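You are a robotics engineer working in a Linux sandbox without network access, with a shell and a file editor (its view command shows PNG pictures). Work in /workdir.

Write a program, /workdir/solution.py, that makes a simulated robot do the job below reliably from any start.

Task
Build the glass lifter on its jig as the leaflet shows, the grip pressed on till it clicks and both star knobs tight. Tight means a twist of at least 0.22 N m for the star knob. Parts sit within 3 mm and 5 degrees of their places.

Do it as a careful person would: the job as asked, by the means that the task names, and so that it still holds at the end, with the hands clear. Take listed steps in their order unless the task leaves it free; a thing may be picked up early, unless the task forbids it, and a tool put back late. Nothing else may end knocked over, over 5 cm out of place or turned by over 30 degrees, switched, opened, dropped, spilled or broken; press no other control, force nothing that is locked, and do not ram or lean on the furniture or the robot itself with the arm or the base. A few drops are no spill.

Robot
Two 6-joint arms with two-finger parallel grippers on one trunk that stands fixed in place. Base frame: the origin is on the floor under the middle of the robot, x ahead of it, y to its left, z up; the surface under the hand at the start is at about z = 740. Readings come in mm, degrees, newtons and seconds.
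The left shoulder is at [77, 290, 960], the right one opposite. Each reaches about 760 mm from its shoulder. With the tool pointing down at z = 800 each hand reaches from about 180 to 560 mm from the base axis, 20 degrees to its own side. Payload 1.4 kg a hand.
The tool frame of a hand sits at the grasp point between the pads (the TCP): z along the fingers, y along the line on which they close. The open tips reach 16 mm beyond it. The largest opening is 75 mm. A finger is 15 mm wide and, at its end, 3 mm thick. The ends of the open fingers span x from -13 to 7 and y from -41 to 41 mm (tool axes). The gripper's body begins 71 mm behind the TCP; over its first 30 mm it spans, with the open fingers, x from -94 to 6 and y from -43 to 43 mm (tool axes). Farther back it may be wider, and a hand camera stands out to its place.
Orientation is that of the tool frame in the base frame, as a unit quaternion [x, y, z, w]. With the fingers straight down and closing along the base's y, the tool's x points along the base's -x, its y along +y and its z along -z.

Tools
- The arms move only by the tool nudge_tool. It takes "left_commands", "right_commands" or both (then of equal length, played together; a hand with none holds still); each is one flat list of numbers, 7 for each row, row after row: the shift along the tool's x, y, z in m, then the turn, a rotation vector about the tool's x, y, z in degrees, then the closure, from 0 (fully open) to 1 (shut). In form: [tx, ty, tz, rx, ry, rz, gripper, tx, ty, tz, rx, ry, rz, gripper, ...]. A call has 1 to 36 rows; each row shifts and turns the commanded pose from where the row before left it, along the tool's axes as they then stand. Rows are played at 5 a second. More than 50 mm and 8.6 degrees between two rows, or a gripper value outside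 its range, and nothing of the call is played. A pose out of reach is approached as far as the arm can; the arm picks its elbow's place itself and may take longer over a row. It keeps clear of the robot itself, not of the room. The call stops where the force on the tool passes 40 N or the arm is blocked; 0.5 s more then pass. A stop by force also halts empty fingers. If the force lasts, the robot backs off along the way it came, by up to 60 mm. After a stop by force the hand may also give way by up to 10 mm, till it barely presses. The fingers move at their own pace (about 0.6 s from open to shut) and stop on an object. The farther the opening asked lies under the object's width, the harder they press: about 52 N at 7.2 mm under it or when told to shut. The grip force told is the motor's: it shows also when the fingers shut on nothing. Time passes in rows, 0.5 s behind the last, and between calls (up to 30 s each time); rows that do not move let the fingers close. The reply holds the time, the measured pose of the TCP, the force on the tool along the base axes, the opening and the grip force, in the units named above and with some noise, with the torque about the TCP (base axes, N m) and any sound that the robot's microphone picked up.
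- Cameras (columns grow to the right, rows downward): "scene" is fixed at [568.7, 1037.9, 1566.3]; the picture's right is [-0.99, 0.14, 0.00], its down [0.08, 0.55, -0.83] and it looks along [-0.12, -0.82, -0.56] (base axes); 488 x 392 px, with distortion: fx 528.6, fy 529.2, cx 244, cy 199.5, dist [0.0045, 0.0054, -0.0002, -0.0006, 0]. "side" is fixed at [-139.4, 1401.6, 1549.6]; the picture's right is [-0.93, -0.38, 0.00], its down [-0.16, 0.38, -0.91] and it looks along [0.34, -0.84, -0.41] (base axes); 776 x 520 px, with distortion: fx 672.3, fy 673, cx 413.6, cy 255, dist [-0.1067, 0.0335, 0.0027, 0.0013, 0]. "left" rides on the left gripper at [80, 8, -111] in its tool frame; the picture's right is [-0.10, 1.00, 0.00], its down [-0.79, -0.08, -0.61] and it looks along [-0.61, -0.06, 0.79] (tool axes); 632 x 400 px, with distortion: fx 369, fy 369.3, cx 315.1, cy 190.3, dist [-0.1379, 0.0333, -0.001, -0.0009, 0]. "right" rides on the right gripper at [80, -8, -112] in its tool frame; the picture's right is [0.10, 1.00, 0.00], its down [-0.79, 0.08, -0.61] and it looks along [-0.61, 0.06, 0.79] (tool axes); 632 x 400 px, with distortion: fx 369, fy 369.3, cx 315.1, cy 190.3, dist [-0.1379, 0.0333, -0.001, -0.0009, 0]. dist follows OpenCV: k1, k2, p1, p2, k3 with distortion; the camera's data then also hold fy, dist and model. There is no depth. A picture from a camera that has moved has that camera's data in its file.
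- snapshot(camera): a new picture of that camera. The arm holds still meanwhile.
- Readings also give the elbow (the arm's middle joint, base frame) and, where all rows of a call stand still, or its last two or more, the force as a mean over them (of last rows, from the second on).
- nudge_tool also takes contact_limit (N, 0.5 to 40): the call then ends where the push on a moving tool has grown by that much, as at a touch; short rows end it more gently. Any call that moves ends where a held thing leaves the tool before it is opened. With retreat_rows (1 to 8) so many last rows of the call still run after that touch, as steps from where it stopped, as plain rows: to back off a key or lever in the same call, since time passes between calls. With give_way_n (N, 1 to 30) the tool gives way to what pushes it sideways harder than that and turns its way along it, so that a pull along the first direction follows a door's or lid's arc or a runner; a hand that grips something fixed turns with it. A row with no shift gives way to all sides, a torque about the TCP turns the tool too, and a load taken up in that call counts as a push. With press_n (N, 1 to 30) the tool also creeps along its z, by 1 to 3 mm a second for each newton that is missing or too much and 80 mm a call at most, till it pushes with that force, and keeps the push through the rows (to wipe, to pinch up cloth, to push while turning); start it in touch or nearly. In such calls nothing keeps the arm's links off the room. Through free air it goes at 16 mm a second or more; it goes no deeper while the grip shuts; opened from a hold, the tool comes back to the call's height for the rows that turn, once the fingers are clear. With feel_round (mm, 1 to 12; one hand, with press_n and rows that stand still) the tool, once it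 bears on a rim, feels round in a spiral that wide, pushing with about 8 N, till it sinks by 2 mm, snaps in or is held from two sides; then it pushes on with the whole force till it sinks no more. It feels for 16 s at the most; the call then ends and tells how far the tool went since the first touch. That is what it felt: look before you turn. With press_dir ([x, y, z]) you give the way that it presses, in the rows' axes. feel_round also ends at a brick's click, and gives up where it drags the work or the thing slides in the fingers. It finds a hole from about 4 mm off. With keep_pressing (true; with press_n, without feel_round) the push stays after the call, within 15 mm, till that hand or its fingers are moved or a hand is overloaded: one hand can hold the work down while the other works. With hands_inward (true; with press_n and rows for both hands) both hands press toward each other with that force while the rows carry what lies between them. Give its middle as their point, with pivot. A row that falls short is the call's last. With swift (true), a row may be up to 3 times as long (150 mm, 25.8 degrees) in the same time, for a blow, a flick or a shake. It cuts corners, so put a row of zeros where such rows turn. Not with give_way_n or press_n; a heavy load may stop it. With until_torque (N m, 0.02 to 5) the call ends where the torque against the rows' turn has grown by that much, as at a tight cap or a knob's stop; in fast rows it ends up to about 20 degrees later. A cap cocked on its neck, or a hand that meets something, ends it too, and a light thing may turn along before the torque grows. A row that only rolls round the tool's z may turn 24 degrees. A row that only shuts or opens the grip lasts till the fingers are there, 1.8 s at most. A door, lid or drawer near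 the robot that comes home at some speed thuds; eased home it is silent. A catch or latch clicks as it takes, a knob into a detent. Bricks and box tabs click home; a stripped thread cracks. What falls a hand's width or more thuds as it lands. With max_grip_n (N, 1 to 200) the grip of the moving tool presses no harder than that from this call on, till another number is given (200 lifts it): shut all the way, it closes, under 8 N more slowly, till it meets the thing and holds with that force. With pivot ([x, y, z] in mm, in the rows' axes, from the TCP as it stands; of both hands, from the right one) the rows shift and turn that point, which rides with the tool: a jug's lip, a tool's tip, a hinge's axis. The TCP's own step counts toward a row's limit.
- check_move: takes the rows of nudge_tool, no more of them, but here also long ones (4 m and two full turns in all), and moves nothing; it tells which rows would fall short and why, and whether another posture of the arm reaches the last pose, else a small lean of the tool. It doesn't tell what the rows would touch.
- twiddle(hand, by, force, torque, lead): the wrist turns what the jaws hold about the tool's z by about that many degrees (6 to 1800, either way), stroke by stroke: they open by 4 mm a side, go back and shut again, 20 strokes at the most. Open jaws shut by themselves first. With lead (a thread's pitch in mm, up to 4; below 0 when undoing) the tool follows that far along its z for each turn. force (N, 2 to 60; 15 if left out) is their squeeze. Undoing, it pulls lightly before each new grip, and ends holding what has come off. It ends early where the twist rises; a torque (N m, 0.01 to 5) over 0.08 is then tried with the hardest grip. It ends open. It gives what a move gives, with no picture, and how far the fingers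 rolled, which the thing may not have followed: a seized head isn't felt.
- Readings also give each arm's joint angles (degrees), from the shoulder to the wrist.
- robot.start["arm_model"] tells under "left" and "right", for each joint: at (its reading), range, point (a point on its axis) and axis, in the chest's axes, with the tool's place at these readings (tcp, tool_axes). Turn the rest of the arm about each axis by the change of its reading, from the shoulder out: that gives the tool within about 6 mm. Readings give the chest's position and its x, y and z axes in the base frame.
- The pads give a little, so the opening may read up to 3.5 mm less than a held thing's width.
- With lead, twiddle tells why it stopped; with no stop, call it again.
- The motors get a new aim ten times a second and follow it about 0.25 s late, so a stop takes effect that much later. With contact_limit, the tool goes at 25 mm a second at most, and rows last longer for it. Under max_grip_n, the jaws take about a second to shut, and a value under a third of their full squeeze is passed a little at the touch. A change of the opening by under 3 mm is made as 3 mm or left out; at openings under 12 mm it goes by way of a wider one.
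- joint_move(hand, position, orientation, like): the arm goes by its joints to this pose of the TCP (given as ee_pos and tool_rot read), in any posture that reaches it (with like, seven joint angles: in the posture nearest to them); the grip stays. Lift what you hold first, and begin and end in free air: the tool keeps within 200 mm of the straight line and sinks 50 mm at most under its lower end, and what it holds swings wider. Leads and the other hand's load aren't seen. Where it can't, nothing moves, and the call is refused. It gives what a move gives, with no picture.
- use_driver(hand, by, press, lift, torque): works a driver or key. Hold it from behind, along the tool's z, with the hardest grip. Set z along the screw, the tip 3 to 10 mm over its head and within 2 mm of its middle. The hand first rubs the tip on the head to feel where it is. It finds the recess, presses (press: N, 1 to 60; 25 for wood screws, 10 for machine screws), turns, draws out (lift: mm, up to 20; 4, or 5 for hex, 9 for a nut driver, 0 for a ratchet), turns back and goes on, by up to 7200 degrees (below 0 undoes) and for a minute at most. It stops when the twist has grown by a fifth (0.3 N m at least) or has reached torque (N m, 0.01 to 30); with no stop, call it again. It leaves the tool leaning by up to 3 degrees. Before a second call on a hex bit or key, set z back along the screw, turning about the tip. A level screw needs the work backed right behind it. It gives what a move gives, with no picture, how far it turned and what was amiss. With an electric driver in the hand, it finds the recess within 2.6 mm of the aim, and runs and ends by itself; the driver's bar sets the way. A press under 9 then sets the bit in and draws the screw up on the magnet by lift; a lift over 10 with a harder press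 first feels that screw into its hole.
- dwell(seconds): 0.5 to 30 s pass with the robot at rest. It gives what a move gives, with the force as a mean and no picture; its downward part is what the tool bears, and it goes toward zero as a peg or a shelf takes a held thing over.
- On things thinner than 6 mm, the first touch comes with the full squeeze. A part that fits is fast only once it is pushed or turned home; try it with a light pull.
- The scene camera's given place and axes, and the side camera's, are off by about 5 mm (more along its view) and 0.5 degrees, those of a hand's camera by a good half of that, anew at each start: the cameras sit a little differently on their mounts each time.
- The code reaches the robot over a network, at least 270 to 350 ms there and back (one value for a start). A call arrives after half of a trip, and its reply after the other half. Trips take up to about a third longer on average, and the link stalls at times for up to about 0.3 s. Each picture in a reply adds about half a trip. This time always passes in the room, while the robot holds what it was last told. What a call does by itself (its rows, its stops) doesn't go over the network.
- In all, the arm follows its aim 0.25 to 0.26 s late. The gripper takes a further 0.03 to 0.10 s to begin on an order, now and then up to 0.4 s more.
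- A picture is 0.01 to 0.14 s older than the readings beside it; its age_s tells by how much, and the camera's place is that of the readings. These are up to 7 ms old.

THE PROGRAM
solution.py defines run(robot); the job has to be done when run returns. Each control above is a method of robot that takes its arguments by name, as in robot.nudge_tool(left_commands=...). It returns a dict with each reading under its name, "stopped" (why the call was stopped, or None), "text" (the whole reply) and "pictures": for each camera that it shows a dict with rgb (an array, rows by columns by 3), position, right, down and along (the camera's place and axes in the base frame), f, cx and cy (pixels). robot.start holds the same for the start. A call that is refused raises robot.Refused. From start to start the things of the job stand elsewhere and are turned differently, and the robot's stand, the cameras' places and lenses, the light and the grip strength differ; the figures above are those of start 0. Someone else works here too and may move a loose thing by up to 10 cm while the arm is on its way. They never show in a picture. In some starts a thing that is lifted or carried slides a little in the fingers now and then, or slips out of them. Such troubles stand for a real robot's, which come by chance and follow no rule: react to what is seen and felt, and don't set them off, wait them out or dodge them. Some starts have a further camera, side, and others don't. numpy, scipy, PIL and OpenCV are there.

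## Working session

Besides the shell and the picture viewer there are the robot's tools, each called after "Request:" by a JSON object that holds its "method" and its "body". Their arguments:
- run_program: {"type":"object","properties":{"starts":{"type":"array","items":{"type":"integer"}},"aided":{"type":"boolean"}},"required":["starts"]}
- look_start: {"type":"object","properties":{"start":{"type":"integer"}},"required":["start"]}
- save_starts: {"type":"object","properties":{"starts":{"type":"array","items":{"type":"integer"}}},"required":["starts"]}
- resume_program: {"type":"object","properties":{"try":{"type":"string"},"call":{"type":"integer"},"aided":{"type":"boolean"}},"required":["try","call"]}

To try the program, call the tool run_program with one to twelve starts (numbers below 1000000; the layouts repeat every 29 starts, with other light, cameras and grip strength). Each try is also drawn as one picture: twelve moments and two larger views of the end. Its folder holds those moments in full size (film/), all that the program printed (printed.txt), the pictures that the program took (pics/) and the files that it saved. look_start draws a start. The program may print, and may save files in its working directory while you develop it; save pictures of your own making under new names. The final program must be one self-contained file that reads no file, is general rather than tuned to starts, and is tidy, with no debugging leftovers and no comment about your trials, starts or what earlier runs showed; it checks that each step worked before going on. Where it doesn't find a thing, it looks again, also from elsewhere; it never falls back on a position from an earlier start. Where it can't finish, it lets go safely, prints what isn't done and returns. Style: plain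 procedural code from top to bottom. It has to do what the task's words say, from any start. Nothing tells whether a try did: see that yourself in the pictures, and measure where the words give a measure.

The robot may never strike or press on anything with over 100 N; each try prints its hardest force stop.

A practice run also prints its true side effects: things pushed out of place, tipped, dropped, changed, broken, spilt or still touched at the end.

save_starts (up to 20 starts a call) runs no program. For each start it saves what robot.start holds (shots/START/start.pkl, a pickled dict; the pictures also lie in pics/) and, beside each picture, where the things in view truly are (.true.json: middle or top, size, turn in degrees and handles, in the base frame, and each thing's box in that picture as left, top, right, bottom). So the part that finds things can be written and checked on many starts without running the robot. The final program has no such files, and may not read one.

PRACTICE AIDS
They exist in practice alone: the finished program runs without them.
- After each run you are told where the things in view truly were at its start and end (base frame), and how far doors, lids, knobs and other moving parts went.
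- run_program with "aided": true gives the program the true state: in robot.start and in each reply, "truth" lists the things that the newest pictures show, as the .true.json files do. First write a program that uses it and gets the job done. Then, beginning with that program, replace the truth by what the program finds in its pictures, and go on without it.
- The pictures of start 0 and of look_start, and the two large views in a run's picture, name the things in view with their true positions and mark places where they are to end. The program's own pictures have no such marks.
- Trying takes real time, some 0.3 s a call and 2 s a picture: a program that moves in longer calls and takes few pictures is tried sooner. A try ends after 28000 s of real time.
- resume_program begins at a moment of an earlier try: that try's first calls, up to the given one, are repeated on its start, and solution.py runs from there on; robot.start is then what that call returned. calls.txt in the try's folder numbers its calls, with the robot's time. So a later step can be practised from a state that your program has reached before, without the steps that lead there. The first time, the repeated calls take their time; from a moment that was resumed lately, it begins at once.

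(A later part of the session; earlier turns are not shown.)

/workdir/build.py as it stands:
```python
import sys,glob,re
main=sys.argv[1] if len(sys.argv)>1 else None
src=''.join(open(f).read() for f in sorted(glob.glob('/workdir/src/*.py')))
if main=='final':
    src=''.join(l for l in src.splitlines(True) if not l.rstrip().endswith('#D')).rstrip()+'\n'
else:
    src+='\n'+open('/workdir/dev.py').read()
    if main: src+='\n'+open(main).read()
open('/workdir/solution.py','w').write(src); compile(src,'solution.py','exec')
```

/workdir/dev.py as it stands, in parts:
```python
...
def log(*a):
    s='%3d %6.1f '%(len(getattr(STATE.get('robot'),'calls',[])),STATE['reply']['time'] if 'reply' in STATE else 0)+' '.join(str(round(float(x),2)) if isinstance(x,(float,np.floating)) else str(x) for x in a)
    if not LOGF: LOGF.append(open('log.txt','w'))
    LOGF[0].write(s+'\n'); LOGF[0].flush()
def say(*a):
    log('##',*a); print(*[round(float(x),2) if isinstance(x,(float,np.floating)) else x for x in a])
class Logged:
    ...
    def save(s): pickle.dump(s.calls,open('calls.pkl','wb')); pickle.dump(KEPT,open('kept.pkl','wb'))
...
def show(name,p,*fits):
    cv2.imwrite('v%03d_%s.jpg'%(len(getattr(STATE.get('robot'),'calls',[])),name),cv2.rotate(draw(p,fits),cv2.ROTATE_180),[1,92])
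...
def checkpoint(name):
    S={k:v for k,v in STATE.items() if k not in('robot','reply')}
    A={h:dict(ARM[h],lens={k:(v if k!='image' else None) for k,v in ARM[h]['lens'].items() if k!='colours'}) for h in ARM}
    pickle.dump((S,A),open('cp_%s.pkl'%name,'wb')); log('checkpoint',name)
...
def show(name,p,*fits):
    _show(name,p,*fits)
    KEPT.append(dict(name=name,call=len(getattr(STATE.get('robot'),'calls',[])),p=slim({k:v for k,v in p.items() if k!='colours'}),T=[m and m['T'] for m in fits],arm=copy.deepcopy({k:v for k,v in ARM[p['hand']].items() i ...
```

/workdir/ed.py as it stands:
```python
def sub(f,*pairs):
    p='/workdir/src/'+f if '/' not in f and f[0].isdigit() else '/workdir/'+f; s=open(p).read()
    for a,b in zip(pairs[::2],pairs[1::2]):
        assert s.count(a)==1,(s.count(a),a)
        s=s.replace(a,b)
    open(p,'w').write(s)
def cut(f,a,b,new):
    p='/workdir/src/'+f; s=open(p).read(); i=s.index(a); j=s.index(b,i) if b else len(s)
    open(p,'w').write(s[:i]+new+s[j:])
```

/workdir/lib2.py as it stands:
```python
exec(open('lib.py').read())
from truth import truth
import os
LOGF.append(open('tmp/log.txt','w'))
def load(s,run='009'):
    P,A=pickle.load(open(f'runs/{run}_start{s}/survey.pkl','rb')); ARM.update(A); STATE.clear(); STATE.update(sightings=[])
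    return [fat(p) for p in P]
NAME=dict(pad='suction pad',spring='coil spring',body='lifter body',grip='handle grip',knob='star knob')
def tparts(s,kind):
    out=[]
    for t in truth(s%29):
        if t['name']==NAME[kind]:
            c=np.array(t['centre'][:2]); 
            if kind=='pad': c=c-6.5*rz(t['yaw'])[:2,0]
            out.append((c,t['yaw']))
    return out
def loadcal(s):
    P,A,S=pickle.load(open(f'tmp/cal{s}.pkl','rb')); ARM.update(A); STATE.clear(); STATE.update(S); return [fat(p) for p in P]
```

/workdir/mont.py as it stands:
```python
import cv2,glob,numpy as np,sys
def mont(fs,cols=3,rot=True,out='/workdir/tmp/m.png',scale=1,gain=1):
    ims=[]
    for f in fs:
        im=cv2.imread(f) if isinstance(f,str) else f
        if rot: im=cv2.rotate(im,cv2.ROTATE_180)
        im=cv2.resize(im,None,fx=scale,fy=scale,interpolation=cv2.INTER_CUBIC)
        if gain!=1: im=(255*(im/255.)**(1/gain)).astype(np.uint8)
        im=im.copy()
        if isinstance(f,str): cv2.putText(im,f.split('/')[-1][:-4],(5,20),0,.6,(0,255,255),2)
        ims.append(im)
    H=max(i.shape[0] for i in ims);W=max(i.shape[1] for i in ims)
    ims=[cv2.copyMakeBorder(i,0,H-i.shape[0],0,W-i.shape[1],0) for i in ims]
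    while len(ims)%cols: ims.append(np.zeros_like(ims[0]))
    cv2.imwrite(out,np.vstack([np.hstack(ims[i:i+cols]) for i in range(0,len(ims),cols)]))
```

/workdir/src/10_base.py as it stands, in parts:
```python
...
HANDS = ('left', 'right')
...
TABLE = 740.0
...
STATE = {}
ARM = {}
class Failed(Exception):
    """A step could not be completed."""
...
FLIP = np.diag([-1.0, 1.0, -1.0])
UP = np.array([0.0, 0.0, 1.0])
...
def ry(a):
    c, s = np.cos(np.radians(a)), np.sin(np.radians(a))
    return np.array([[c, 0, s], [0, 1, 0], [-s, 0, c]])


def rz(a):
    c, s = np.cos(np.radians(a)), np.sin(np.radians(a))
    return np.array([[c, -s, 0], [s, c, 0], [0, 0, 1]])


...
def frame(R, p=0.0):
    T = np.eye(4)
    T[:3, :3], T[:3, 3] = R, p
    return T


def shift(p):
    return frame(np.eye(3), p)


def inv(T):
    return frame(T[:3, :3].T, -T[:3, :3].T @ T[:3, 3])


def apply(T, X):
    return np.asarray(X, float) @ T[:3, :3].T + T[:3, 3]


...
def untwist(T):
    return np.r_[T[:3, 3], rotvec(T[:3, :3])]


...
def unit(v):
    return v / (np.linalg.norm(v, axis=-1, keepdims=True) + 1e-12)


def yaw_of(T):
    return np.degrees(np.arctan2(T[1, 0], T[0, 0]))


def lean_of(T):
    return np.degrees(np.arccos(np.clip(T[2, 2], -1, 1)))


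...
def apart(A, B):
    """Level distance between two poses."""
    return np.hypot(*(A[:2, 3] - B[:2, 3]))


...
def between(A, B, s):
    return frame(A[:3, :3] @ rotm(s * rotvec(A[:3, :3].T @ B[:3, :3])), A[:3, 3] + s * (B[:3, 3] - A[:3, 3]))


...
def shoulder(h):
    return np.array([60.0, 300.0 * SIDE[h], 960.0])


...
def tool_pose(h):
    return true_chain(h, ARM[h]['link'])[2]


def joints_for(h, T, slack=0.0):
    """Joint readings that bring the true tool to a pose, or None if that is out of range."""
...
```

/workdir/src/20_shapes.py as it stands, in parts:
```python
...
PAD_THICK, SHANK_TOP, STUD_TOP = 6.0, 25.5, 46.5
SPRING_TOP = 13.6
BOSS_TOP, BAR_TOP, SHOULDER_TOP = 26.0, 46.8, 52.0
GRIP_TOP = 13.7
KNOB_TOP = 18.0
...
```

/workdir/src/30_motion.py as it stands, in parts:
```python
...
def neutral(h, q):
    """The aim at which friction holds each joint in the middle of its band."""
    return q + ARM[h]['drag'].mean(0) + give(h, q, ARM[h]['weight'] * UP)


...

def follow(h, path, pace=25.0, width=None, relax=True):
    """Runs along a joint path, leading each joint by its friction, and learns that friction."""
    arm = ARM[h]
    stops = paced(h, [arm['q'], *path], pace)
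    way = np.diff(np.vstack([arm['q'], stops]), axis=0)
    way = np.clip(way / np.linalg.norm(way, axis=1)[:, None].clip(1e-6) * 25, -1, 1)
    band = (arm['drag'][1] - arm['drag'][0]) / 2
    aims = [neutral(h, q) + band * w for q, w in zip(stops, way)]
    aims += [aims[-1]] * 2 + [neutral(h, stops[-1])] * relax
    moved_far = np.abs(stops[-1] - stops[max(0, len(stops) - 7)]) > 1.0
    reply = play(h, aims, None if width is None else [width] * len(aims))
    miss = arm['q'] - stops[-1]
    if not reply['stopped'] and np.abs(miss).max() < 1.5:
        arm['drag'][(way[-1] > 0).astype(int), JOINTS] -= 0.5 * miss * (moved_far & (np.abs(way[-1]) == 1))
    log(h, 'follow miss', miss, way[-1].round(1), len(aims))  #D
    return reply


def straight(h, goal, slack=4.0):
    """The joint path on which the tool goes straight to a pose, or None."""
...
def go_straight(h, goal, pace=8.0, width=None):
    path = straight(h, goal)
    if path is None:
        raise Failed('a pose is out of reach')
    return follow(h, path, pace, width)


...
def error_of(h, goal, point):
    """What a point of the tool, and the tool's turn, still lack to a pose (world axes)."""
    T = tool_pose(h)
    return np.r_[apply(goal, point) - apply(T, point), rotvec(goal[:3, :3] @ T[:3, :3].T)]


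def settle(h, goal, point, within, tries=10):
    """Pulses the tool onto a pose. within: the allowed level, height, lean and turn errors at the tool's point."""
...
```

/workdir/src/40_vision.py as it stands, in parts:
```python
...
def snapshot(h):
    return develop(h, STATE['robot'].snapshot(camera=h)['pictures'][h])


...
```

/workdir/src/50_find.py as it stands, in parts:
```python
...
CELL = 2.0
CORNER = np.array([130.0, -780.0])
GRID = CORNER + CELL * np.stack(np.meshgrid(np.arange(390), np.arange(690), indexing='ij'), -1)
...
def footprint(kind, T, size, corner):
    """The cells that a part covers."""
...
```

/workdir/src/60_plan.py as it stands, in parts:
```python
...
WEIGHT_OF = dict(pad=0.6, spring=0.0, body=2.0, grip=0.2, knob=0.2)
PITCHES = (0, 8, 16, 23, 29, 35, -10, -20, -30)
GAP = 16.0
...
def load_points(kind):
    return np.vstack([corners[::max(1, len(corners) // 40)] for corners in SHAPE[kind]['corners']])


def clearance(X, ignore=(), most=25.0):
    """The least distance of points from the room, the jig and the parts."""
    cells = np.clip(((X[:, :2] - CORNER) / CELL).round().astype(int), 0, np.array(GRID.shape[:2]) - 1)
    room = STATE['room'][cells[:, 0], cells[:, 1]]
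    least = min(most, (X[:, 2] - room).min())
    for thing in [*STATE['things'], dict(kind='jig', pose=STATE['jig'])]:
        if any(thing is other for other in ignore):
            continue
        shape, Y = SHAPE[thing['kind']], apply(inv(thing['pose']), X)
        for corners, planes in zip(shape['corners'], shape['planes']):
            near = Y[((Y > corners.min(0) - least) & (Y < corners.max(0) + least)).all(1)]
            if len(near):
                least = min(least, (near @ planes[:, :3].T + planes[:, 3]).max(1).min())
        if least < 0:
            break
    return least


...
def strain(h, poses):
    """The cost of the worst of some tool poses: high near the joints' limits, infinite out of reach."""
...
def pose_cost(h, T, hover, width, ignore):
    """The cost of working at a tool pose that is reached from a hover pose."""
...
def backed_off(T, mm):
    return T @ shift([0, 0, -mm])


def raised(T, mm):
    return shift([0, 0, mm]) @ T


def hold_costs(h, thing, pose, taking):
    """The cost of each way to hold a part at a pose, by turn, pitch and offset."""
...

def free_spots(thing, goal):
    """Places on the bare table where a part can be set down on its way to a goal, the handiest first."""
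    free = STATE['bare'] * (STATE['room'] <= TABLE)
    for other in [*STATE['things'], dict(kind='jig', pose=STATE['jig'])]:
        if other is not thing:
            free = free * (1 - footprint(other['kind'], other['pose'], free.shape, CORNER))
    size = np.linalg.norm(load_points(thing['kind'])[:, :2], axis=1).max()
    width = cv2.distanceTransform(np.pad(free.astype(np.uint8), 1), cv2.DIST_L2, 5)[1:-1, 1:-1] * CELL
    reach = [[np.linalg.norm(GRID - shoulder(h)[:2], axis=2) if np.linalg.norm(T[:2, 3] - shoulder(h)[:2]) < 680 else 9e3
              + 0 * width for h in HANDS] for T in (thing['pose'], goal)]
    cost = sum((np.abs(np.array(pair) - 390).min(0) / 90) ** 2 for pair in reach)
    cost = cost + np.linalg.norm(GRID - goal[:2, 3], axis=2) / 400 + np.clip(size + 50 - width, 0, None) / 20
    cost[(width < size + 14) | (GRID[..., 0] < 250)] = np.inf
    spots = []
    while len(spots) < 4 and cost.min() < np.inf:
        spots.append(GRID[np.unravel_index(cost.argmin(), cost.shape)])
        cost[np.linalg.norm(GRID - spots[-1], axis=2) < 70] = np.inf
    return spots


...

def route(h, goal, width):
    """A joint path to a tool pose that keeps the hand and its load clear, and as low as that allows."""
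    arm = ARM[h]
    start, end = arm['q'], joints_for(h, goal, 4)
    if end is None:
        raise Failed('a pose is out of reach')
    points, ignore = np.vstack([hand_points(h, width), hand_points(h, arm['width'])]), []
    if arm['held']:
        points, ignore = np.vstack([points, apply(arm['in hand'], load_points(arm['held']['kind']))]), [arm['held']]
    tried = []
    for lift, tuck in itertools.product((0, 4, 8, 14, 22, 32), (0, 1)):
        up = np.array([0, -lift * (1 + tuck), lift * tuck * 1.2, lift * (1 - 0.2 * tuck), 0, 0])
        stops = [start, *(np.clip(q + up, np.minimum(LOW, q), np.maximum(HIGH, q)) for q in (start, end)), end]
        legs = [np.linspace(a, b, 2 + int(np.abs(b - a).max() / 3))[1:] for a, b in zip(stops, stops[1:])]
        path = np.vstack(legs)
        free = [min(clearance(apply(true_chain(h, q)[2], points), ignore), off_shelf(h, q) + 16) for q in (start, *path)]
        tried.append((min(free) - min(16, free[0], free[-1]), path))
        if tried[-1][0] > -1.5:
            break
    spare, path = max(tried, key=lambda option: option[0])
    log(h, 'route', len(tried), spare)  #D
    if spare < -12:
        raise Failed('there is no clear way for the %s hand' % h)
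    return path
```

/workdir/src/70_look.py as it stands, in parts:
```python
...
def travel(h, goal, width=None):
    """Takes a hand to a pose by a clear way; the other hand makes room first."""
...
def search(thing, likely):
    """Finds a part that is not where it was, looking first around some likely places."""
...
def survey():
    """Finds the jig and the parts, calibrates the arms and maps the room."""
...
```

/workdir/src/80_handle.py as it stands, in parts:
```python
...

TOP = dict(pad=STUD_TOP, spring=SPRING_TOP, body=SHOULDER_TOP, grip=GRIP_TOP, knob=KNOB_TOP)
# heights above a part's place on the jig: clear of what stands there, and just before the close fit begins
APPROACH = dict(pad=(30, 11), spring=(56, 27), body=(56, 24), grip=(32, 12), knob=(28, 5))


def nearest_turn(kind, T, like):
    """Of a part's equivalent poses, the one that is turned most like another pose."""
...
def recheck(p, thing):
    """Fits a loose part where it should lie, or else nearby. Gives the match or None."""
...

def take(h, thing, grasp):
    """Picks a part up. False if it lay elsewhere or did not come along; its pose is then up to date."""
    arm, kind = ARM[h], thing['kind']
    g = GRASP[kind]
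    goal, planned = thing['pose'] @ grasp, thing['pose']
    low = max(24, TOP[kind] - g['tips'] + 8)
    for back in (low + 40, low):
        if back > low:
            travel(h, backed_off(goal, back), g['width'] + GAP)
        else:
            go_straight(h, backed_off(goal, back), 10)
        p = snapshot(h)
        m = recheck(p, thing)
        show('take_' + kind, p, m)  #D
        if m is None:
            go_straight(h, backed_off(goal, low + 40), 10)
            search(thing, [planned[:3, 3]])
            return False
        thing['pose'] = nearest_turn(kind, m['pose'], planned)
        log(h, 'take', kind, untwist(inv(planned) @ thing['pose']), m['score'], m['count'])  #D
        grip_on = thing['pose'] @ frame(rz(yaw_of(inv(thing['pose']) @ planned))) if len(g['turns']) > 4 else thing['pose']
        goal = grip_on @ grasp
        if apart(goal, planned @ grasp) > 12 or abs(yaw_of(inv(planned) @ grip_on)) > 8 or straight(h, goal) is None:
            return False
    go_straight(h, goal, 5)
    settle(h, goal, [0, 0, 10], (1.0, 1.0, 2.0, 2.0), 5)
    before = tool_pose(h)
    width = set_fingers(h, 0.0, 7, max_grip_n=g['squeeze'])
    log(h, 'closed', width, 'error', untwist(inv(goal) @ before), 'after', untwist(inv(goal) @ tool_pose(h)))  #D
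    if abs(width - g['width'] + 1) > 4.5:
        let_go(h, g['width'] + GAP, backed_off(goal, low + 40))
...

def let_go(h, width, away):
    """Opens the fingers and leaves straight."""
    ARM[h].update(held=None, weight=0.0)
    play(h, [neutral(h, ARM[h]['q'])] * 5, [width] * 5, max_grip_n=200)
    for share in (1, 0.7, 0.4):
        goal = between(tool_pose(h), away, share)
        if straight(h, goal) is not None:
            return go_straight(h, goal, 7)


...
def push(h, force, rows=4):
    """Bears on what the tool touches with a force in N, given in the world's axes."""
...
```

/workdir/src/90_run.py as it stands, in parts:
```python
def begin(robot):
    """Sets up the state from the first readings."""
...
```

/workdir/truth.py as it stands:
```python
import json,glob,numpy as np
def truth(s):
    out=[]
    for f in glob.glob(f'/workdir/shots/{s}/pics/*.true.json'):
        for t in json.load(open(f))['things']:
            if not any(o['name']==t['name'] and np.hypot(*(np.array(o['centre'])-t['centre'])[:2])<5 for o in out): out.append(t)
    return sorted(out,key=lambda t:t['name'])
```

View /workdir/tmp/m.png

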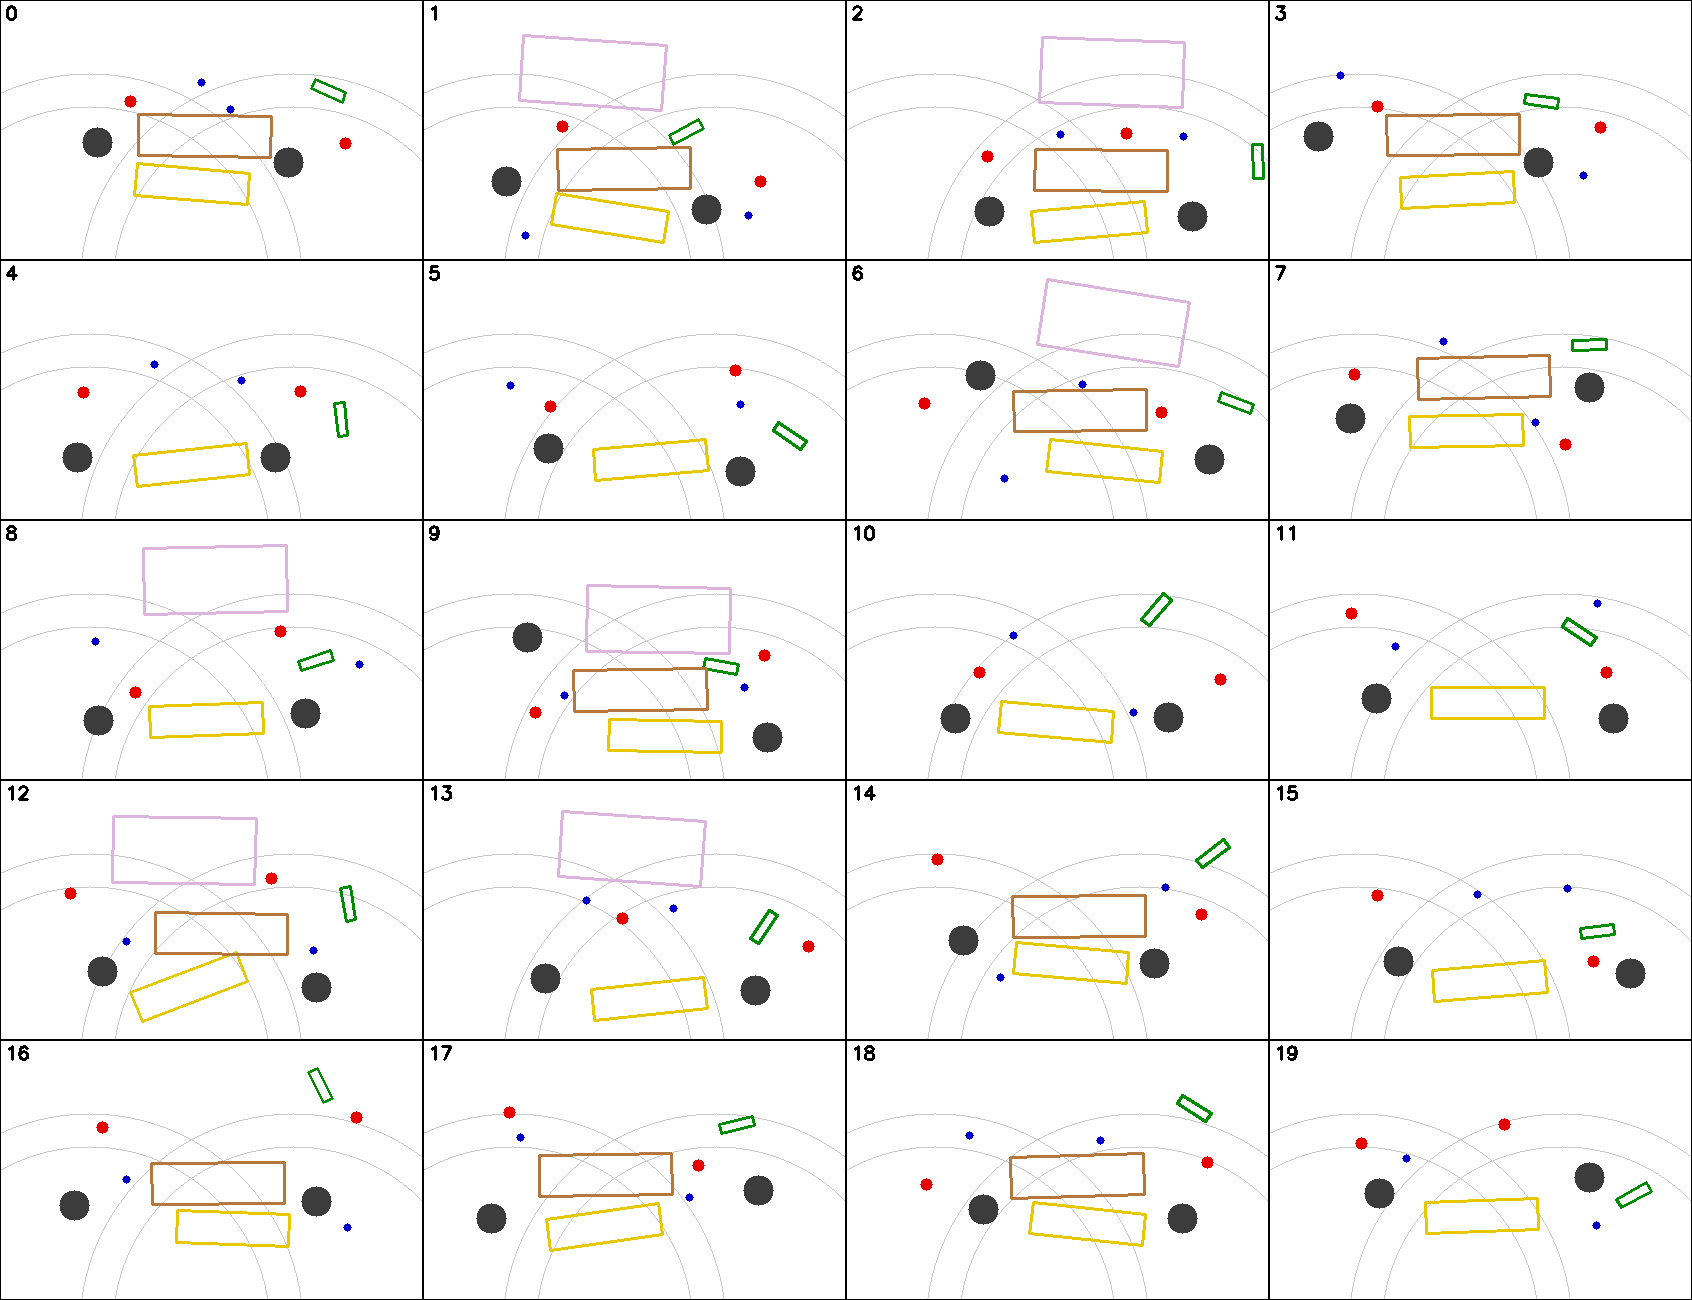

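```bash
cd /workdir && cat > /tmp/e.py <<'E'
import sys; sys.path.insert(0,'/workdir')
from ed import *
sub('60_plan.py','''def free_spots(thing, goal):
    """Places on the bare table where a part can be set down on its way to a goal, the handiest first."""
    free = STATE['bare'] * (STATE['room'] <= TABLE)
    for other in [*STATE['things'], dict(kind='jig', pose=STATE['jig'])]:
        if other is not thing:
            free = free * (1 - footprint(other['kind'], other['pose'], free.shape, CORNER))
    size = np.linalg.norm(load_points(thing['kind'])[:, :2], axis=1).max()
    width = cv2.distanceTransform(np.pad(free.astype(np.uint8), 1), cv2.DIST_L2, 5)[1:-1, 1:-1] * CELL
''','''def elbow_room(thing):
    """For each cell, how far the bare table around it is free of all but this part."""
    free = STATE['bare'] * (STATE['room'] <= TABLE)
    for other in [*STATE['things'], dict(kind='jig', pose=STATE['jig'])]:
        if other is not thing:
            free = free * (1 - footprint(other['kind'], other['pose'], free.shape, CORNER))
    return cv2.distanceTransform(np.pad(free.astype(np.uint8), 1), cv2.DIST_L2, 5)[1:-1, 1:-1] * CELL


def free_spots(thing, goal):
    """Places on the bare table where a part can be set down on its way to a goal, the handiest first."""
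    size = np.linalg.norm(load_points(thing['kind'])[:, :2], axis=1).max()
    width = elbow_room(thing)
''','''    cells = np.clip(((X[:, :2] - CORNER) / CELL).round().astype(int), 0, np.array(GRID.shape[:2]) - 1)
    room = STATE['room'][cells[:, 0], cells[:, 1]]
    least = min(most, (X[:, 2] - room).min())
''','''    least = min(most, (X[:, 2] - map_at(STATE['room'], X)).min())
''','''def clearance(''','''def map_at(cells, X):
    index = np.clip(((X[:, :2] - CORNER) / CELL).round().astype(int), 0, np.array(cells.shape) - 1)
    return cells[index[:, 0], index[:, 1]]


def clearance(''','''def route(h''','''def rake_pose(thing, R, pull):
    """Where shut fingers, turned as R, begin to draw a part along: on top of a long part, behind a round one."""
    kind, T = thing['kind'], thing['pose']
    corners = np.array([[-9, 0, 16], [7, 0, 16]]) @ R.T
    lowest = corners[corners[:, 2].argmin()]
    if kind in ('grip', 'body'):
        return frame(R, apply(T, [30 * np.sign(T[:3, 0] @ pull), 0, TOP[kind]]) - lowest)
    radius, height, tips = HOOK[kind]
    rise = max(0.0, (height - tips - (corners.mean(0) - lowest)[2]) / -R[2, 2])
    touch = R @ [-1 - 0.3 * rise, 0, 16 - rise]
    return frame(R, T[:3, 3] - (radius + 12) * pull - touch * [1, 1, 0] + (tips - lowest[2]) * UP)


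def plan_rake(thing):
    """Plans how to draw a part nearer over the table: cost, hand, turn of the tool, way and length of the pull."""
    kind, centre, best = thing['kind'], thing['pose'][:3, 3], (np.inf, None, None, None, None)
    on_top, free, lengths = kind in ('grip', 'body'), elbow_room(thing), np.arange(0, 161, 10.0)
    outline_points = apply(thing['pose'], load_points(kind))
    for h, lean, roll, aside in itertools.product(HANDS, (20, 30, 38, 45, 51, 56), range(-105, 106, 21), (-20, 0, 20)):
        out = (centre - shoulder(h)) * [1, 1, 0]
        R = rz(np.degrees(np.arctan2(out[1], out[0])) + aside) @ ry(-lean) @ rz(roll) @ FLIP
        facing = -unit(out) if on_top else -unit(R[:, 1] * [1, 1, 0]) * np.sign(R[:, 1] @ out)
        for swerve in (0, -25, 25, -50, 50) if on_top else (0, -12, 12):
            pull = rz(swerve) @ facing
            start = rake_pose(thing, R, pull)
            if strain(h, [start]) == np.inf:
                continue
            gaps = np.array([map_at(free, outline_points + length * pull).min() for length in lengths])
            distances = np.linalg.norm(out + lengths[:, None] * pull, axis=1)
            worth = np.where(np.minimum.accumulate(gaps) >= min(gaps[0], 12), distances[0] - distances.clip(470), 0)
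            worth = worth / 12 - lengths / 100 - np.clip(24 - gaps, 0, None) / 8
            length = lengths[worth.argmax()]
            cost = (lean / 40) ** 2 + (swerve / (50 if on_top else 12)) ** 2 - worth.max()
            if length and cost < best[0]:
                end = shift((length + 8 * (not on_top)) * pull) @ start
                cost += max(pose_cost(h, T, raised(T, 35), 0, [thing]) for T in (start, between(start, end, 0.5), end))
                best = min(best, (cost, h, R, pull, length), key=lambda plan: plan[0])
    return best


def route(h''',"PITCHES = (0, 8, 16, 23, 29, 35, -10, -20, -30)","""TOP = dict(pad=STUD_TOP, spring=SPRING_TOP, body=SHOULDER_TOP, grip=GRIP_TOP, knob=KNOB_TOP)
# radius and height of the edge by which a round part is drawn over the table, and the height of the finger tips
HOOK = dict(pad=(8.5, 22, 10), spring=(12.5, 12.5, 4), knob=(20.5, 17, 5))
PITCHES = (0, 8, 16, 23, 29, 35, 40, -10, -20, -30)""")
sub('80_handle.py',"TOP = dict(pad=STUD_TOP, spring=SPRING_TOP, body=SHOULDER_TOP, grip=GRIP_TOP, knob=KNOB_TOP)\n","",
'''def let_go(''','''def rake(thing):
    """Draws a part that lies too far away nearer, with shut fingers, and finds where it came to lie."""
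    cost, h, R, pull, length = plan_rake(thing)
    log('rake', thing['kind'], cost, h, pull, length)  #D
    if h is None:
        raise Failed('a %s lies out of reach' % thing['kind'])
    arm, planned, on_top = ARM[h], thing['pose'], thing['kind'] in ('grip', 'body')
    travel(h, raised(rake_pose(thing, R, pull), 35), 0.0)
    if not look_at(h, thing, planned):
        return
    start = rake_pose(thing, R, pull)
    if apart(thing['pose'], planned) > 15 or straight(h, start) is None:
        return
    go_straight(h, raised(start, 14), 6)
    go_straight(h, start, 3)
    show('rake0', snapshot(h))  #D
    if on_top:
        push(h, -5 * UP)
    else:
        settle(h, start, [0, 0, 16], (2.0, 1.2, 4.0, 4.0), 4)
    end = shift((length + 8 * (not on_top)) * pull) @ (tool_pose(h) if on_top else start)
    arm['weight'] = -5.0 * on_top
    follow(h, straight(h, end) or [arm['q']], 6, touching=on_top)
    log('raked', error_of(h, end, [0, 0, 16]), STATE['reply'][h + '_force'])  #D
    show('rake1', snapshot(h))  #D
    arm['weight'] = 0.0
    go_straight(h, shift(35 * UP - 8 * pull) @ end, 6)
    thing['pose'] = shift(length * pull) @ thing['pose']
    look_at(h, thing, thing['pose'])


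def let_go(''','''def take(h''','''def look_at(h, thing, likely):
    """Brings a loose part's pose up to date. False if the hand had to leave to find it."""
    p = snapshot(h)
    m = recheck(p, thing)
    show('look_' + thing['kind'], p, m)  #D
    if m is None:
        search(thing, [likely[:3, 3]])
        return False
    thing['pose'] = nearest_turn(thing['kind'], m['pose'], likely)
    log(h, 'look', thing['kind'], untwist(inv(likely) @ thing['pose']), m['score'], m['count'])  #D
    return True


def take(h''','''        p = snapshot(h)
        m = recheck(p, thing)
        show('take_' + kind, p, m)  #D
        if m is None:
            go_straight(h, backed_off(goal, low + 40), 10)
            search(thing, [planned[:3, 3]])
            return False
        thing['pose'] = nearest_turn(kind, m['pose'], planned)
        log(h, 'take', kind, untwist(inv(planned) @ thing['pose']), m['score'], m['count'])  #D
''','''        if not look_at(h, thing, planned):
            return False
''')
sub('30_motion.py',"def follow(h, path, pace=25.0, width=None, relax=True):","def follow(h, path, pace=25.0, width=None, touching=False):",
"[neutral(h, stops[-1])] * relax","[neutral(h, stops[-1])]","if not reply['stopped'] and np.abs(miss)","if not touching and not reply['stopped'] and np.abs(miss)")
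E
python /tmp/e.py; cat > t25.py <<'E'
exec(open('lib2.py').read())
for s in (0,3,7,14,16,17,18):
    P=loadcal(s)
    for h in HANDS: ARM[h]['held']=None
    for t in STATE['things']:
        d=min(np.linalg.norm(t['pose'][:2,3]-shoulder(h)[:2]) for h in HANDS)
        if d>540 and t['kind']!='pad':
            t0=time.time(); take=min(hold_costs(h,t,t['pose'],True).min() for h in HANDS); c,h,R,pull,L=plan_rake(t)
            print(s,t['kind'],round(d),'take',round(take,1),'rake',round(c,1),h,pull,L,h and joints_for(h,rake_pose(t,R,pull)).round(),h and round(180-lean_of(frame(R))),round(time.time()-t0,1))
E
python t25.py
```

```text
0 spring 656 take 1.2 rake -4.0 right [-0.41 -0.91  0.  ] 160.0 [ 18.  79. -39. -95.  21. -68.] 56 0.7
0 spring 549 take 0.9 rake 0.1 right [-0.02 -1.    0.  ] 150.0 [ 25.  59. -22. -66. -13. -21.] 30 1.1
0 grip 583 take inf rake -7.2 right [-0.81  0.59  0.  ] 130.0 [ -3.  65. -33. -62.  -4.  37.] 30 0.8
0 knob 563 take 0.0 rake -3.1 left [-0.9   0.44  0.  ] 70.0 [-14.  58. -12. -82.  14.  74.] 38 0.5
3 spring 625 take 0.0 rake -10.2 left [-0.97 -0.22  0.  ] 160.0 [  1.  71. -35. -74.   4. -81.] 38 0.4
3 grip 556 take inf rake -5.8 right [-0.99 -0.12  0.  ] 100.0 [  7.  64. -33. -49.   0.  42.] 20 0.7
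7 spring 651 take 0.7 rake -4.1 left [-0.4   0.92  0.  ] 160.0 [-22.  74. -43. -78.   1.  42.] 45 0.4
7 grip 609 take inf rake -3.0 right [-0.99  0.1   0.  ] 50.0 [ -9.  65. -32. -61.  -0. -60.] 30 0.8
14 grip 662 take 1.7 rake -10.6 right [-0.95  0.31  0.  ] 160.0 [-12.  69. -35. -72.  -5.  62.] 38 0.7
14 knob 601 take 0.0 rake -8.5 left [-0.97 -0.23  0.  ] 140.0 [  1.  67. -30. -75. -14. -76.] 38 0.5
16 grip 695 take inf rake -10.3 right [-0.99  0.1   0.  ] 160.0 [ -3.  72. -39. -84.  -4.  58.] 45 0.5
16 knob 562 take 0.0 rake -5.9 left [-0.97  0.24  0.  ] 100.0 [ -3.  62. -26. -71.   9.  79.] 30 0.7
16 knob 625 take 0.1 rake -9.9 right [-0.91  0.41  0.  ] 160.0 [-13.  75. -43. -74.  -4.  78.] 38 0.5
17 spring 556 take 0.0 rake -5.8 left [-0.99  0.13  0.  ] 90.0 [  2.  67. -35. -52.  -1.  81.] 20 0.5
17 grip 607 take inf rake -8.2 right [-1.    0.08  0.  ] 130.0 [ -7.  66. -35. -59.   2. -40.] 30 0.8
17 knob 628 take 0.0 rake -9.6 left [-0.98  0.18  0.  ] 160.0 [ -0.  73. -40. -71. -11. -99.] 38 0.3
18 spring 558 take 0.0 rake -5.9 left [-0.97  0.26  0.  ] 90.0 [ -7.  67. -37. -53.   0.  80.] 20 0.6
18 spring 566 take 0.0 rake -0.2 right [-0.08 -1.    0.  ] 80.0 [  9.  64. -29. -62.  11. -21.] 30 0.7
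18 grip 668 take inf rake -8.3 right [-0.8  0.6  0. ] 160.0 [-16.  72. -35. -82.   2. -81.] 45 0.6
```

```bash
cd /workdir && cat > m_b.py <<'E'
def run(robot):
    robot=Logged(robot); begin(robot)
    try:
        survey(); checkpoint('survey')
        for t in STATE['things']:
            d=lambda:min(np.linalg.norm(t['pose'][:2,3]-shoulder(h)[:2]) for h in HANDS)
            if d()>578:
                a=t['pose']; d0=d(); rake(t); say(t['kind'],round(d0),round(d()),a[:2,3].round(),t['pose'][:2,3].round(),round(yaw_of(a)),round(yaw_of(t['pose'])))
    except Exception: say(traceback.format_exc()[-700:])
    robot.save()
E
python build.py m_b.py && echo built
```

```text
built
```

Request:
{"method": "run_program", "body": {"starts": [0,16]}}

```text
start 0: the program ran to its end; ended at 179 s after 55 calls; force stops 0; side effects: none; picture: runs/020_start0/film.png
truly, at the start (base frame, mm): suction pad middle [486.0, 279.0, 763.0], turned 152.0 degrees; coil spring middle [663.0, -29.0, 747.0], turned 39.0 degrees; suction pad middle [426.0, -283.0, 763.0], turned -28.0 degrees; coil spring middle [581.0, -114.0, 747.0], turned 134.0 degrees; lifter body middle [362.0, -1.0, 766.0], turned -95.0 degrees; handle grip middle [637.0, -402.0, 747.0], turned 67.0 degrees; star knob middle [606.0, 180.0, 749.0], turned -167.0 degrees; star knob middle [481.0, -453.0, 749.0], turned 27.0 degrees
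truly, at the end (base frame, mm): suction pad middle [486.0, 279.0, 763.0], turned 152.0 degrees; coil spring middle [606.0, -160.0, 747.0], turned 39.0 degrees; suction pad middle [426.0, -283.0, 763.0], turned -28.0 degrees; coil spring middle [581.0, -114.0, 747.0], turned 134.0 degrees; lifter body middle [362.0, -1.0, 766.0], turned -95.0 degrees; handle grip middle [545.0, -333.0, 747.0], turned 83.0 degrees; star knob middle [606.0, 180.0, 749.0], turned -167.0 degrees; star knob middle [481.0, -453.0, 749.0], turned 27.0 degrees; leaflet middle [805.0, 5.0, 873.0], turned -92.0 degrees; clay plant pot middle [865.0, -550.0, 810.0], turned -90.0 degrees
spring 657 561 [662. -39.] [ 605. -167.] 0 0
grip 583 482 [ 633. -408.] [ 540. -339.] 66 82

start 16: the program ran to its end; ended at 174 s after 51 calls; force stops 0; side effects: none; picture: runs/020_start16/film.png
truly, at the start (base frame, mm): suction pad middle [417.0, 344.0, 763.0], turned 179.0 degrees; coil spring middle [495.0, 193.0, 747.0], turned 9.0 degrees; suction pad middle [429.0, -367.0, 763.0], turned 90.0 degrees; coil spring middle [352.0, -458.0, 747.0], turned 18.0 degrees; lifter body middle [350.0, -121.0, 766.0], turned -92.0 degrees; handle grip middle [771.0, -378.0, 747.0], turned 27.0 degrees; star knob middle [647.0, 263.0, 749.0], turned 79.0 degrees; star knob middle [676.0, -484.0, 749.0], turned -123.0 degrees
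truly, at the end (base frame, mm): suction pad middle [417.0, 344.0, 763.0], turned 179.0 degrees; coil spring middle [495.0, 193.0, 747.0], turned 9.0 degrees; suction pad middle [429.0, -367.0, 763.0], turned 90.0 degrees; coil spring middle [352.0, -458.0, 747.0], turned 18.0 degrees; lifter body middle [350.0, -121.0, 766.0], turned -92.0 degrees; handle grip middle [770.0, -378.0, 747.0], turned 26.0 degrees; star knob middle [647.0, 263.0, 749.0], turned 79.0 degrees; star knob middle [528.0, -419.0, 749.0], turned -116.0 degrees; clay plant pot middle [865.0, -600.0, 810.0], turned -90.0 degrees
grip 691 694 [ 747. -373.] [ 750. -372.] 28 27
knob 622 463 [ 655. -478.] [ 509. -415.] -7 0
```

```bash
cd /workdir; sed -n '/checkpoint/,$p' runs/020_start16/log.txt | cut -c1-170 | head -24; python - <<'E'
import glob
from mont import mont
mont(sorted(glob.glob('runs/020_start16/v*.jpg'))[:8]+sorted(glob.glob('runs/020_start0/v*.jpg'))[:8],4,False,scale=.42,gain=1.25)
E
```

```text
 30   85.9 checkpoint survey
 30   85.9 rake grip -10.32 right [-0.99  0.11  0.  ] 160.0
 30   85.9 right route 1 9.0
 31  118.6 right follow miss [ 0.06 -0.35 -0.51  0.41  0.26  0.02] [ 1.   1.  -1.  -1.  -0.8  1. ] 25
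 32  118.6 right look grip [ 3.4  -3.9  -2.61 -0.1   0.3  -0.97] 0.96 90
 33  122.3 right follow miss [ 0.03 -0.56  0.15 -0.02  0.28  0.01] [ 0.   1.  -1.  -1.  -1.   0.6] 11
 34  125.6 right follow miss [ 0.09 -0.32 -0.17 -0.12  0.19  0.05] [ 0.   1.  -1.  -1.  -1.   0.1] 12
 38  140.5 right follow miss [-0.14  1.19 -0.11 -0.11  0.74 -0.3 ] [ 0.7 -1.   1.  -1.  -0.5 -0.5] 53
 38  140.5 raked [ 3.24 -1.27 10.   -0.78 -0.97 -0.15] [2.4, -0.8, 2.2]
 40  144.9 right follow miss [-0.    0.71 -0.22  0.26  0.27  0.27] [ 0.1 -1.  -1.   1.  -1.   0.9] 13
 41  144.9 recheck failed grip 0.0 0
 41  144.9 right look grip [133.4  -83.97   3.03   0.14   0.15  -0.42] 0.99 100
 41  144.9 ## grip 691 694 [ 747. -373.] [ 750. -372.] 28 27
 41  144.9 rake knob -9.72 right [-0.91  0.41  0.  ] 160.0
 41  144.9 right route 1 4.53
 42  150.5 right follow miss [ 0.05 -0.18  0.67 -0.28 -0.11 -0.02] [-1.   1.  -1.   1.   0.1  1. ] 15
 43  150.5 right look knob [5.19 0.68 0.1  0.15 0.17 0.73] 0.9 119
 44  153.7 right follow miss [-0.04  0.4  -0.65 -0.42  0.05 -0.03] [-0.4  1.  -1.  -0.9  0.1 -0. ] 9
 45  156.8 right follow miss [-0.04 -0.33  0.59 -0.2   0.01  0.06] [-0.7  1.   1.  -1.   0.4 -0. ] 11
 48  170.0 right follow miss [-0.14  0.14 -0.3  -0.19  0.1   0.12] [ 1. -1.  1. -1. -1. -1.] 55
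 48  170.0 raked [-1.66  1.16 -0.45  0.03  0.25 -0.02] [0.8, -0.7, -0.9]
 50  173.7 right follow miss [ 0.04  0.19  0.17 -0.01 -0.17  0.16] [-0.5 -1.  -1.   1.   0.2  0.3] 12
 51  173.7 right look knob [-5.66 -3.22  1.44 -0.04  0.13  6.98] 0.9 120
 51  173.7 ## knob 622 463 [ 655. -478.] [ 509. -415.] -7 0
```

View /workdir/tmp/m.png

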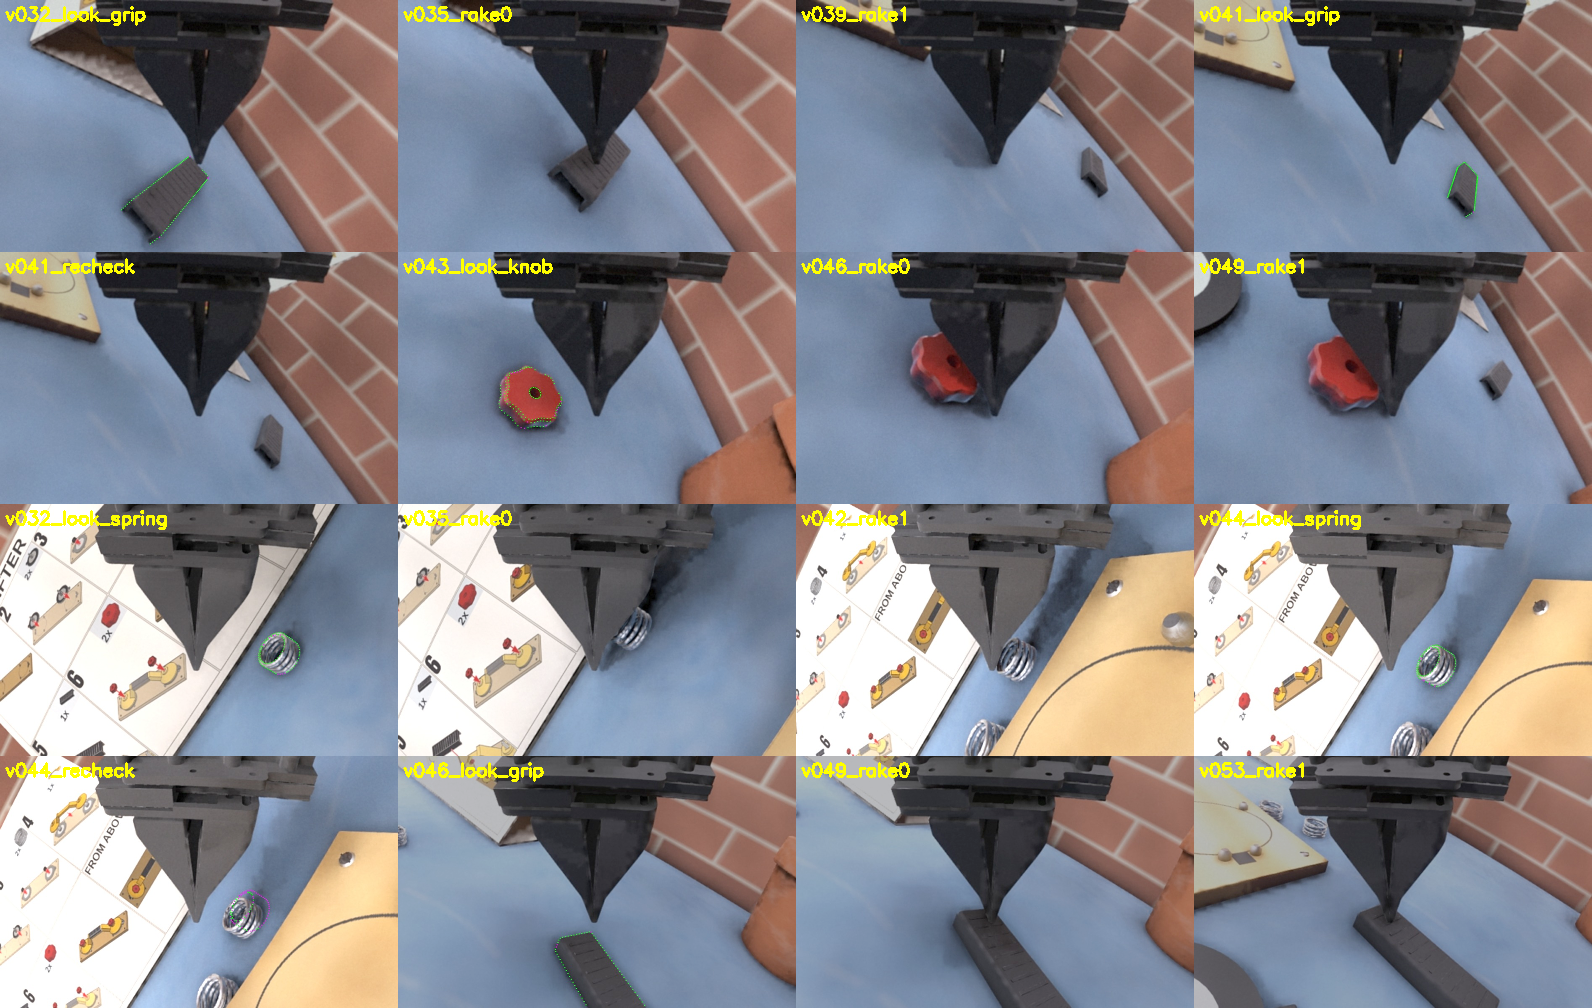

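```bash
cd /workdir && cat > /tmp/e.py <<'E'
import sys; sys.path.insert(0,'/workdir')
from ed import *
cut('60_plan.py','def rake_pose','def route(h','''def rake_pose(thing, R, pull):
    """Where shut fingers, turned as R, go down behind a part to draw it along."""
    T = thing['pose']
    half, radius, height, tips = HOOK[thing['kind']]
    slant = abs(T[:3, 0] @ pull) * (half > 0)
    depth = min((radius + 12 * slant) / np.sqrt(1.001 - slant ** 2), half + radius)
    corners = np.array([[-9, 0, 16], [7, 0, 16]]) @ R.T
    lowest = corners[:, 2].min()
    rise = max(0.0, (height - tips - corners[:, 2].mean() + lowest) / -R[2, 2])
    touch = R @ [-1 - 0.3 * rise, 0, 16 - rise]
    return frame(R, T[:3, 3] - (depth + 12) * pull - touch * [1, 1, 0] + (tips - lowest) * UP)


def plan_rake(thing):
    """Plans how to draw a part nearer over the table: cost, hand, turn of the tool, way and length of the pull."""
    kind, pose, best = thing['kind'], thing['pose'], (np.inf, None, None, None, None)
    free, lengths, points = elbow_room(thing), np.arange(0, 161, 10.0), apply(pose, load_points(kind))
    for h, lean, roll, aside, swerve in itertools.product(HANDS, (20, 30, 38, 45, 51, 56, 61), range(-105, 106, 15),
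                                                          (-20, 0, 20), (0, -12, 12)):
        out = (pose[:3, 3] - shoulder(h)) * [1, 1, 0]
        R = rz(np.degrees(np.arctan2(out[1], out[0])) + aside) @ ry(-lean) @ rz(roll) @ FLIP
        pull = rz(swerve) @ unit(R[:, 1] * [1, 1, 0]) * -np.sign(R[:, 1] @ out)
        slant = np.degrees(np.arcsin(abs(pose[:3, 0] @ pull))) * (HOOK[kind][0] > 0)
        start = rake_pose(thing, R, pull)
        if 38 < slant < 78 or strain(h, [start]) == np.inf:
            continue
        gaps = np.array([map_at(free, points + length * pull).min() for length in lengths])
        distances = np.linalg.norm(out + lengths[:, None] * pull, axis=1)
        worth = np.where(np.minimum.accumulate(gaps) >= min(gaps[0], 12), distances[0] - distances.clip(470), 0)
        worth = worth / 12 - lengths / 100 - np.clip(24 - gaps, 0, None) / 8
        length = lengths[worth.argmax()]
        cost = (lean / 40) ** 2 + (swerve / 10) ** 2 + (min(slant, 30) / 18) ** 2 - worth.max()
        if length and cost < best[0]:
            cost += max(pose_cost(h, T, raised(T, 35), 0, [thing])
                        for T in (shift(s * pull) @ start for s in np.linspace(0, length + 8, 4)))
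            best = min(best, (cost, h, R, pull, length), key=lambda plan: plan[0])
    return best


''')
sub('60_plan.py','''# radius and height of the edge by which a round part is drawn over the table, and the height of the finger tips
HOOK = dict(pad=(8.5, 22, 10), spring=(12.5, 12.5, 4), knob=(20.5, 17, 5))''','''# the edge by which a part is drawn over the table: half its straight length, radius, height; height of the tips
HOOK = dict(pad=(0, 8.5, 22, 10), spring=(0, 12.5, 12.5, 4), body=(35, 11, 48, 36), grip=(35, 14.5, 13, 4),
            knob=(0, 20.5, 17, 5))''')
cut('80_handle.py',"    arm, planned, on_top","def let_go(",'''    planned = thing['pose']
    travel(h, raised(rake_pose(thing, R, pull), 35), 0.0)
    if not look_at(h, thing, planned):
        return
    start = rake_pose(thing, R, pull)
    end = shift((length + 8) * pull) @ start
    if apart(thing['pose'], planned) > 15 or any(joints_for(h, T, 3) is None for T in (start, end)):
        return
    go_straight(h, raised(start, 14), 6)
    go_straight(h, start, 3)
    settle(h, start, [0, 0, 16], (2.0, 1.2, 4.0, 4.0), 4)
    go_straight(h, end, 6)
    show('raked', snapshot(h))  #D
    go_straight(h, shift(35 * UP - 8 * pull) @ end, 6)
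    thing['pose'] = shift(length * pull) @ thing['pose']
    look_at(h, thing, thing['pose'])


''')
E
python /tmp/e.py; python t25.py | grep grip
```

```text
0 grip 583 take inf rake -7.4 right [-0.91  0.42  0.  ] 120.0 [ -9.  66. -32. -64.   9.  78.] 30 0.4
3 grip 556 take inf rake -5.0 right [-0.99 -0.12 -0.  ] 100.0 [  2.  68. -36. -50.   2. -85.] 20 0.5
7 grip 609 take inf rake -2.4 right [-1.    0.06  0.  ] 60.0 [ -6.  73. -44. -56.   8.  93.] 30 0.6
14 grip 662 take 1.7 rake -4.7 right [-0.94 -0.34 -0.  ] 160.0 [-15.  76. -42. -83. -19. -56.] 51 0.4
16 grip 695 take inf rake -3.4 right [-0.82  0.57  0.  ] 160.0 [ -4.  88. -55. -99.  -3.  71.] 61 0.3
17 grip 607 take inf rake -7.8 right [-0.98 -0.2  -0.  ] 130.0 [ -5.  67. -29. -72. -11. -75.] 38 0.5
18 grip 668 take inf rake -8.7 right [-0.95  0.3   0.  ] 160.0 [-15.  77. -35. -95.  18.  89.] 56 0.5
```

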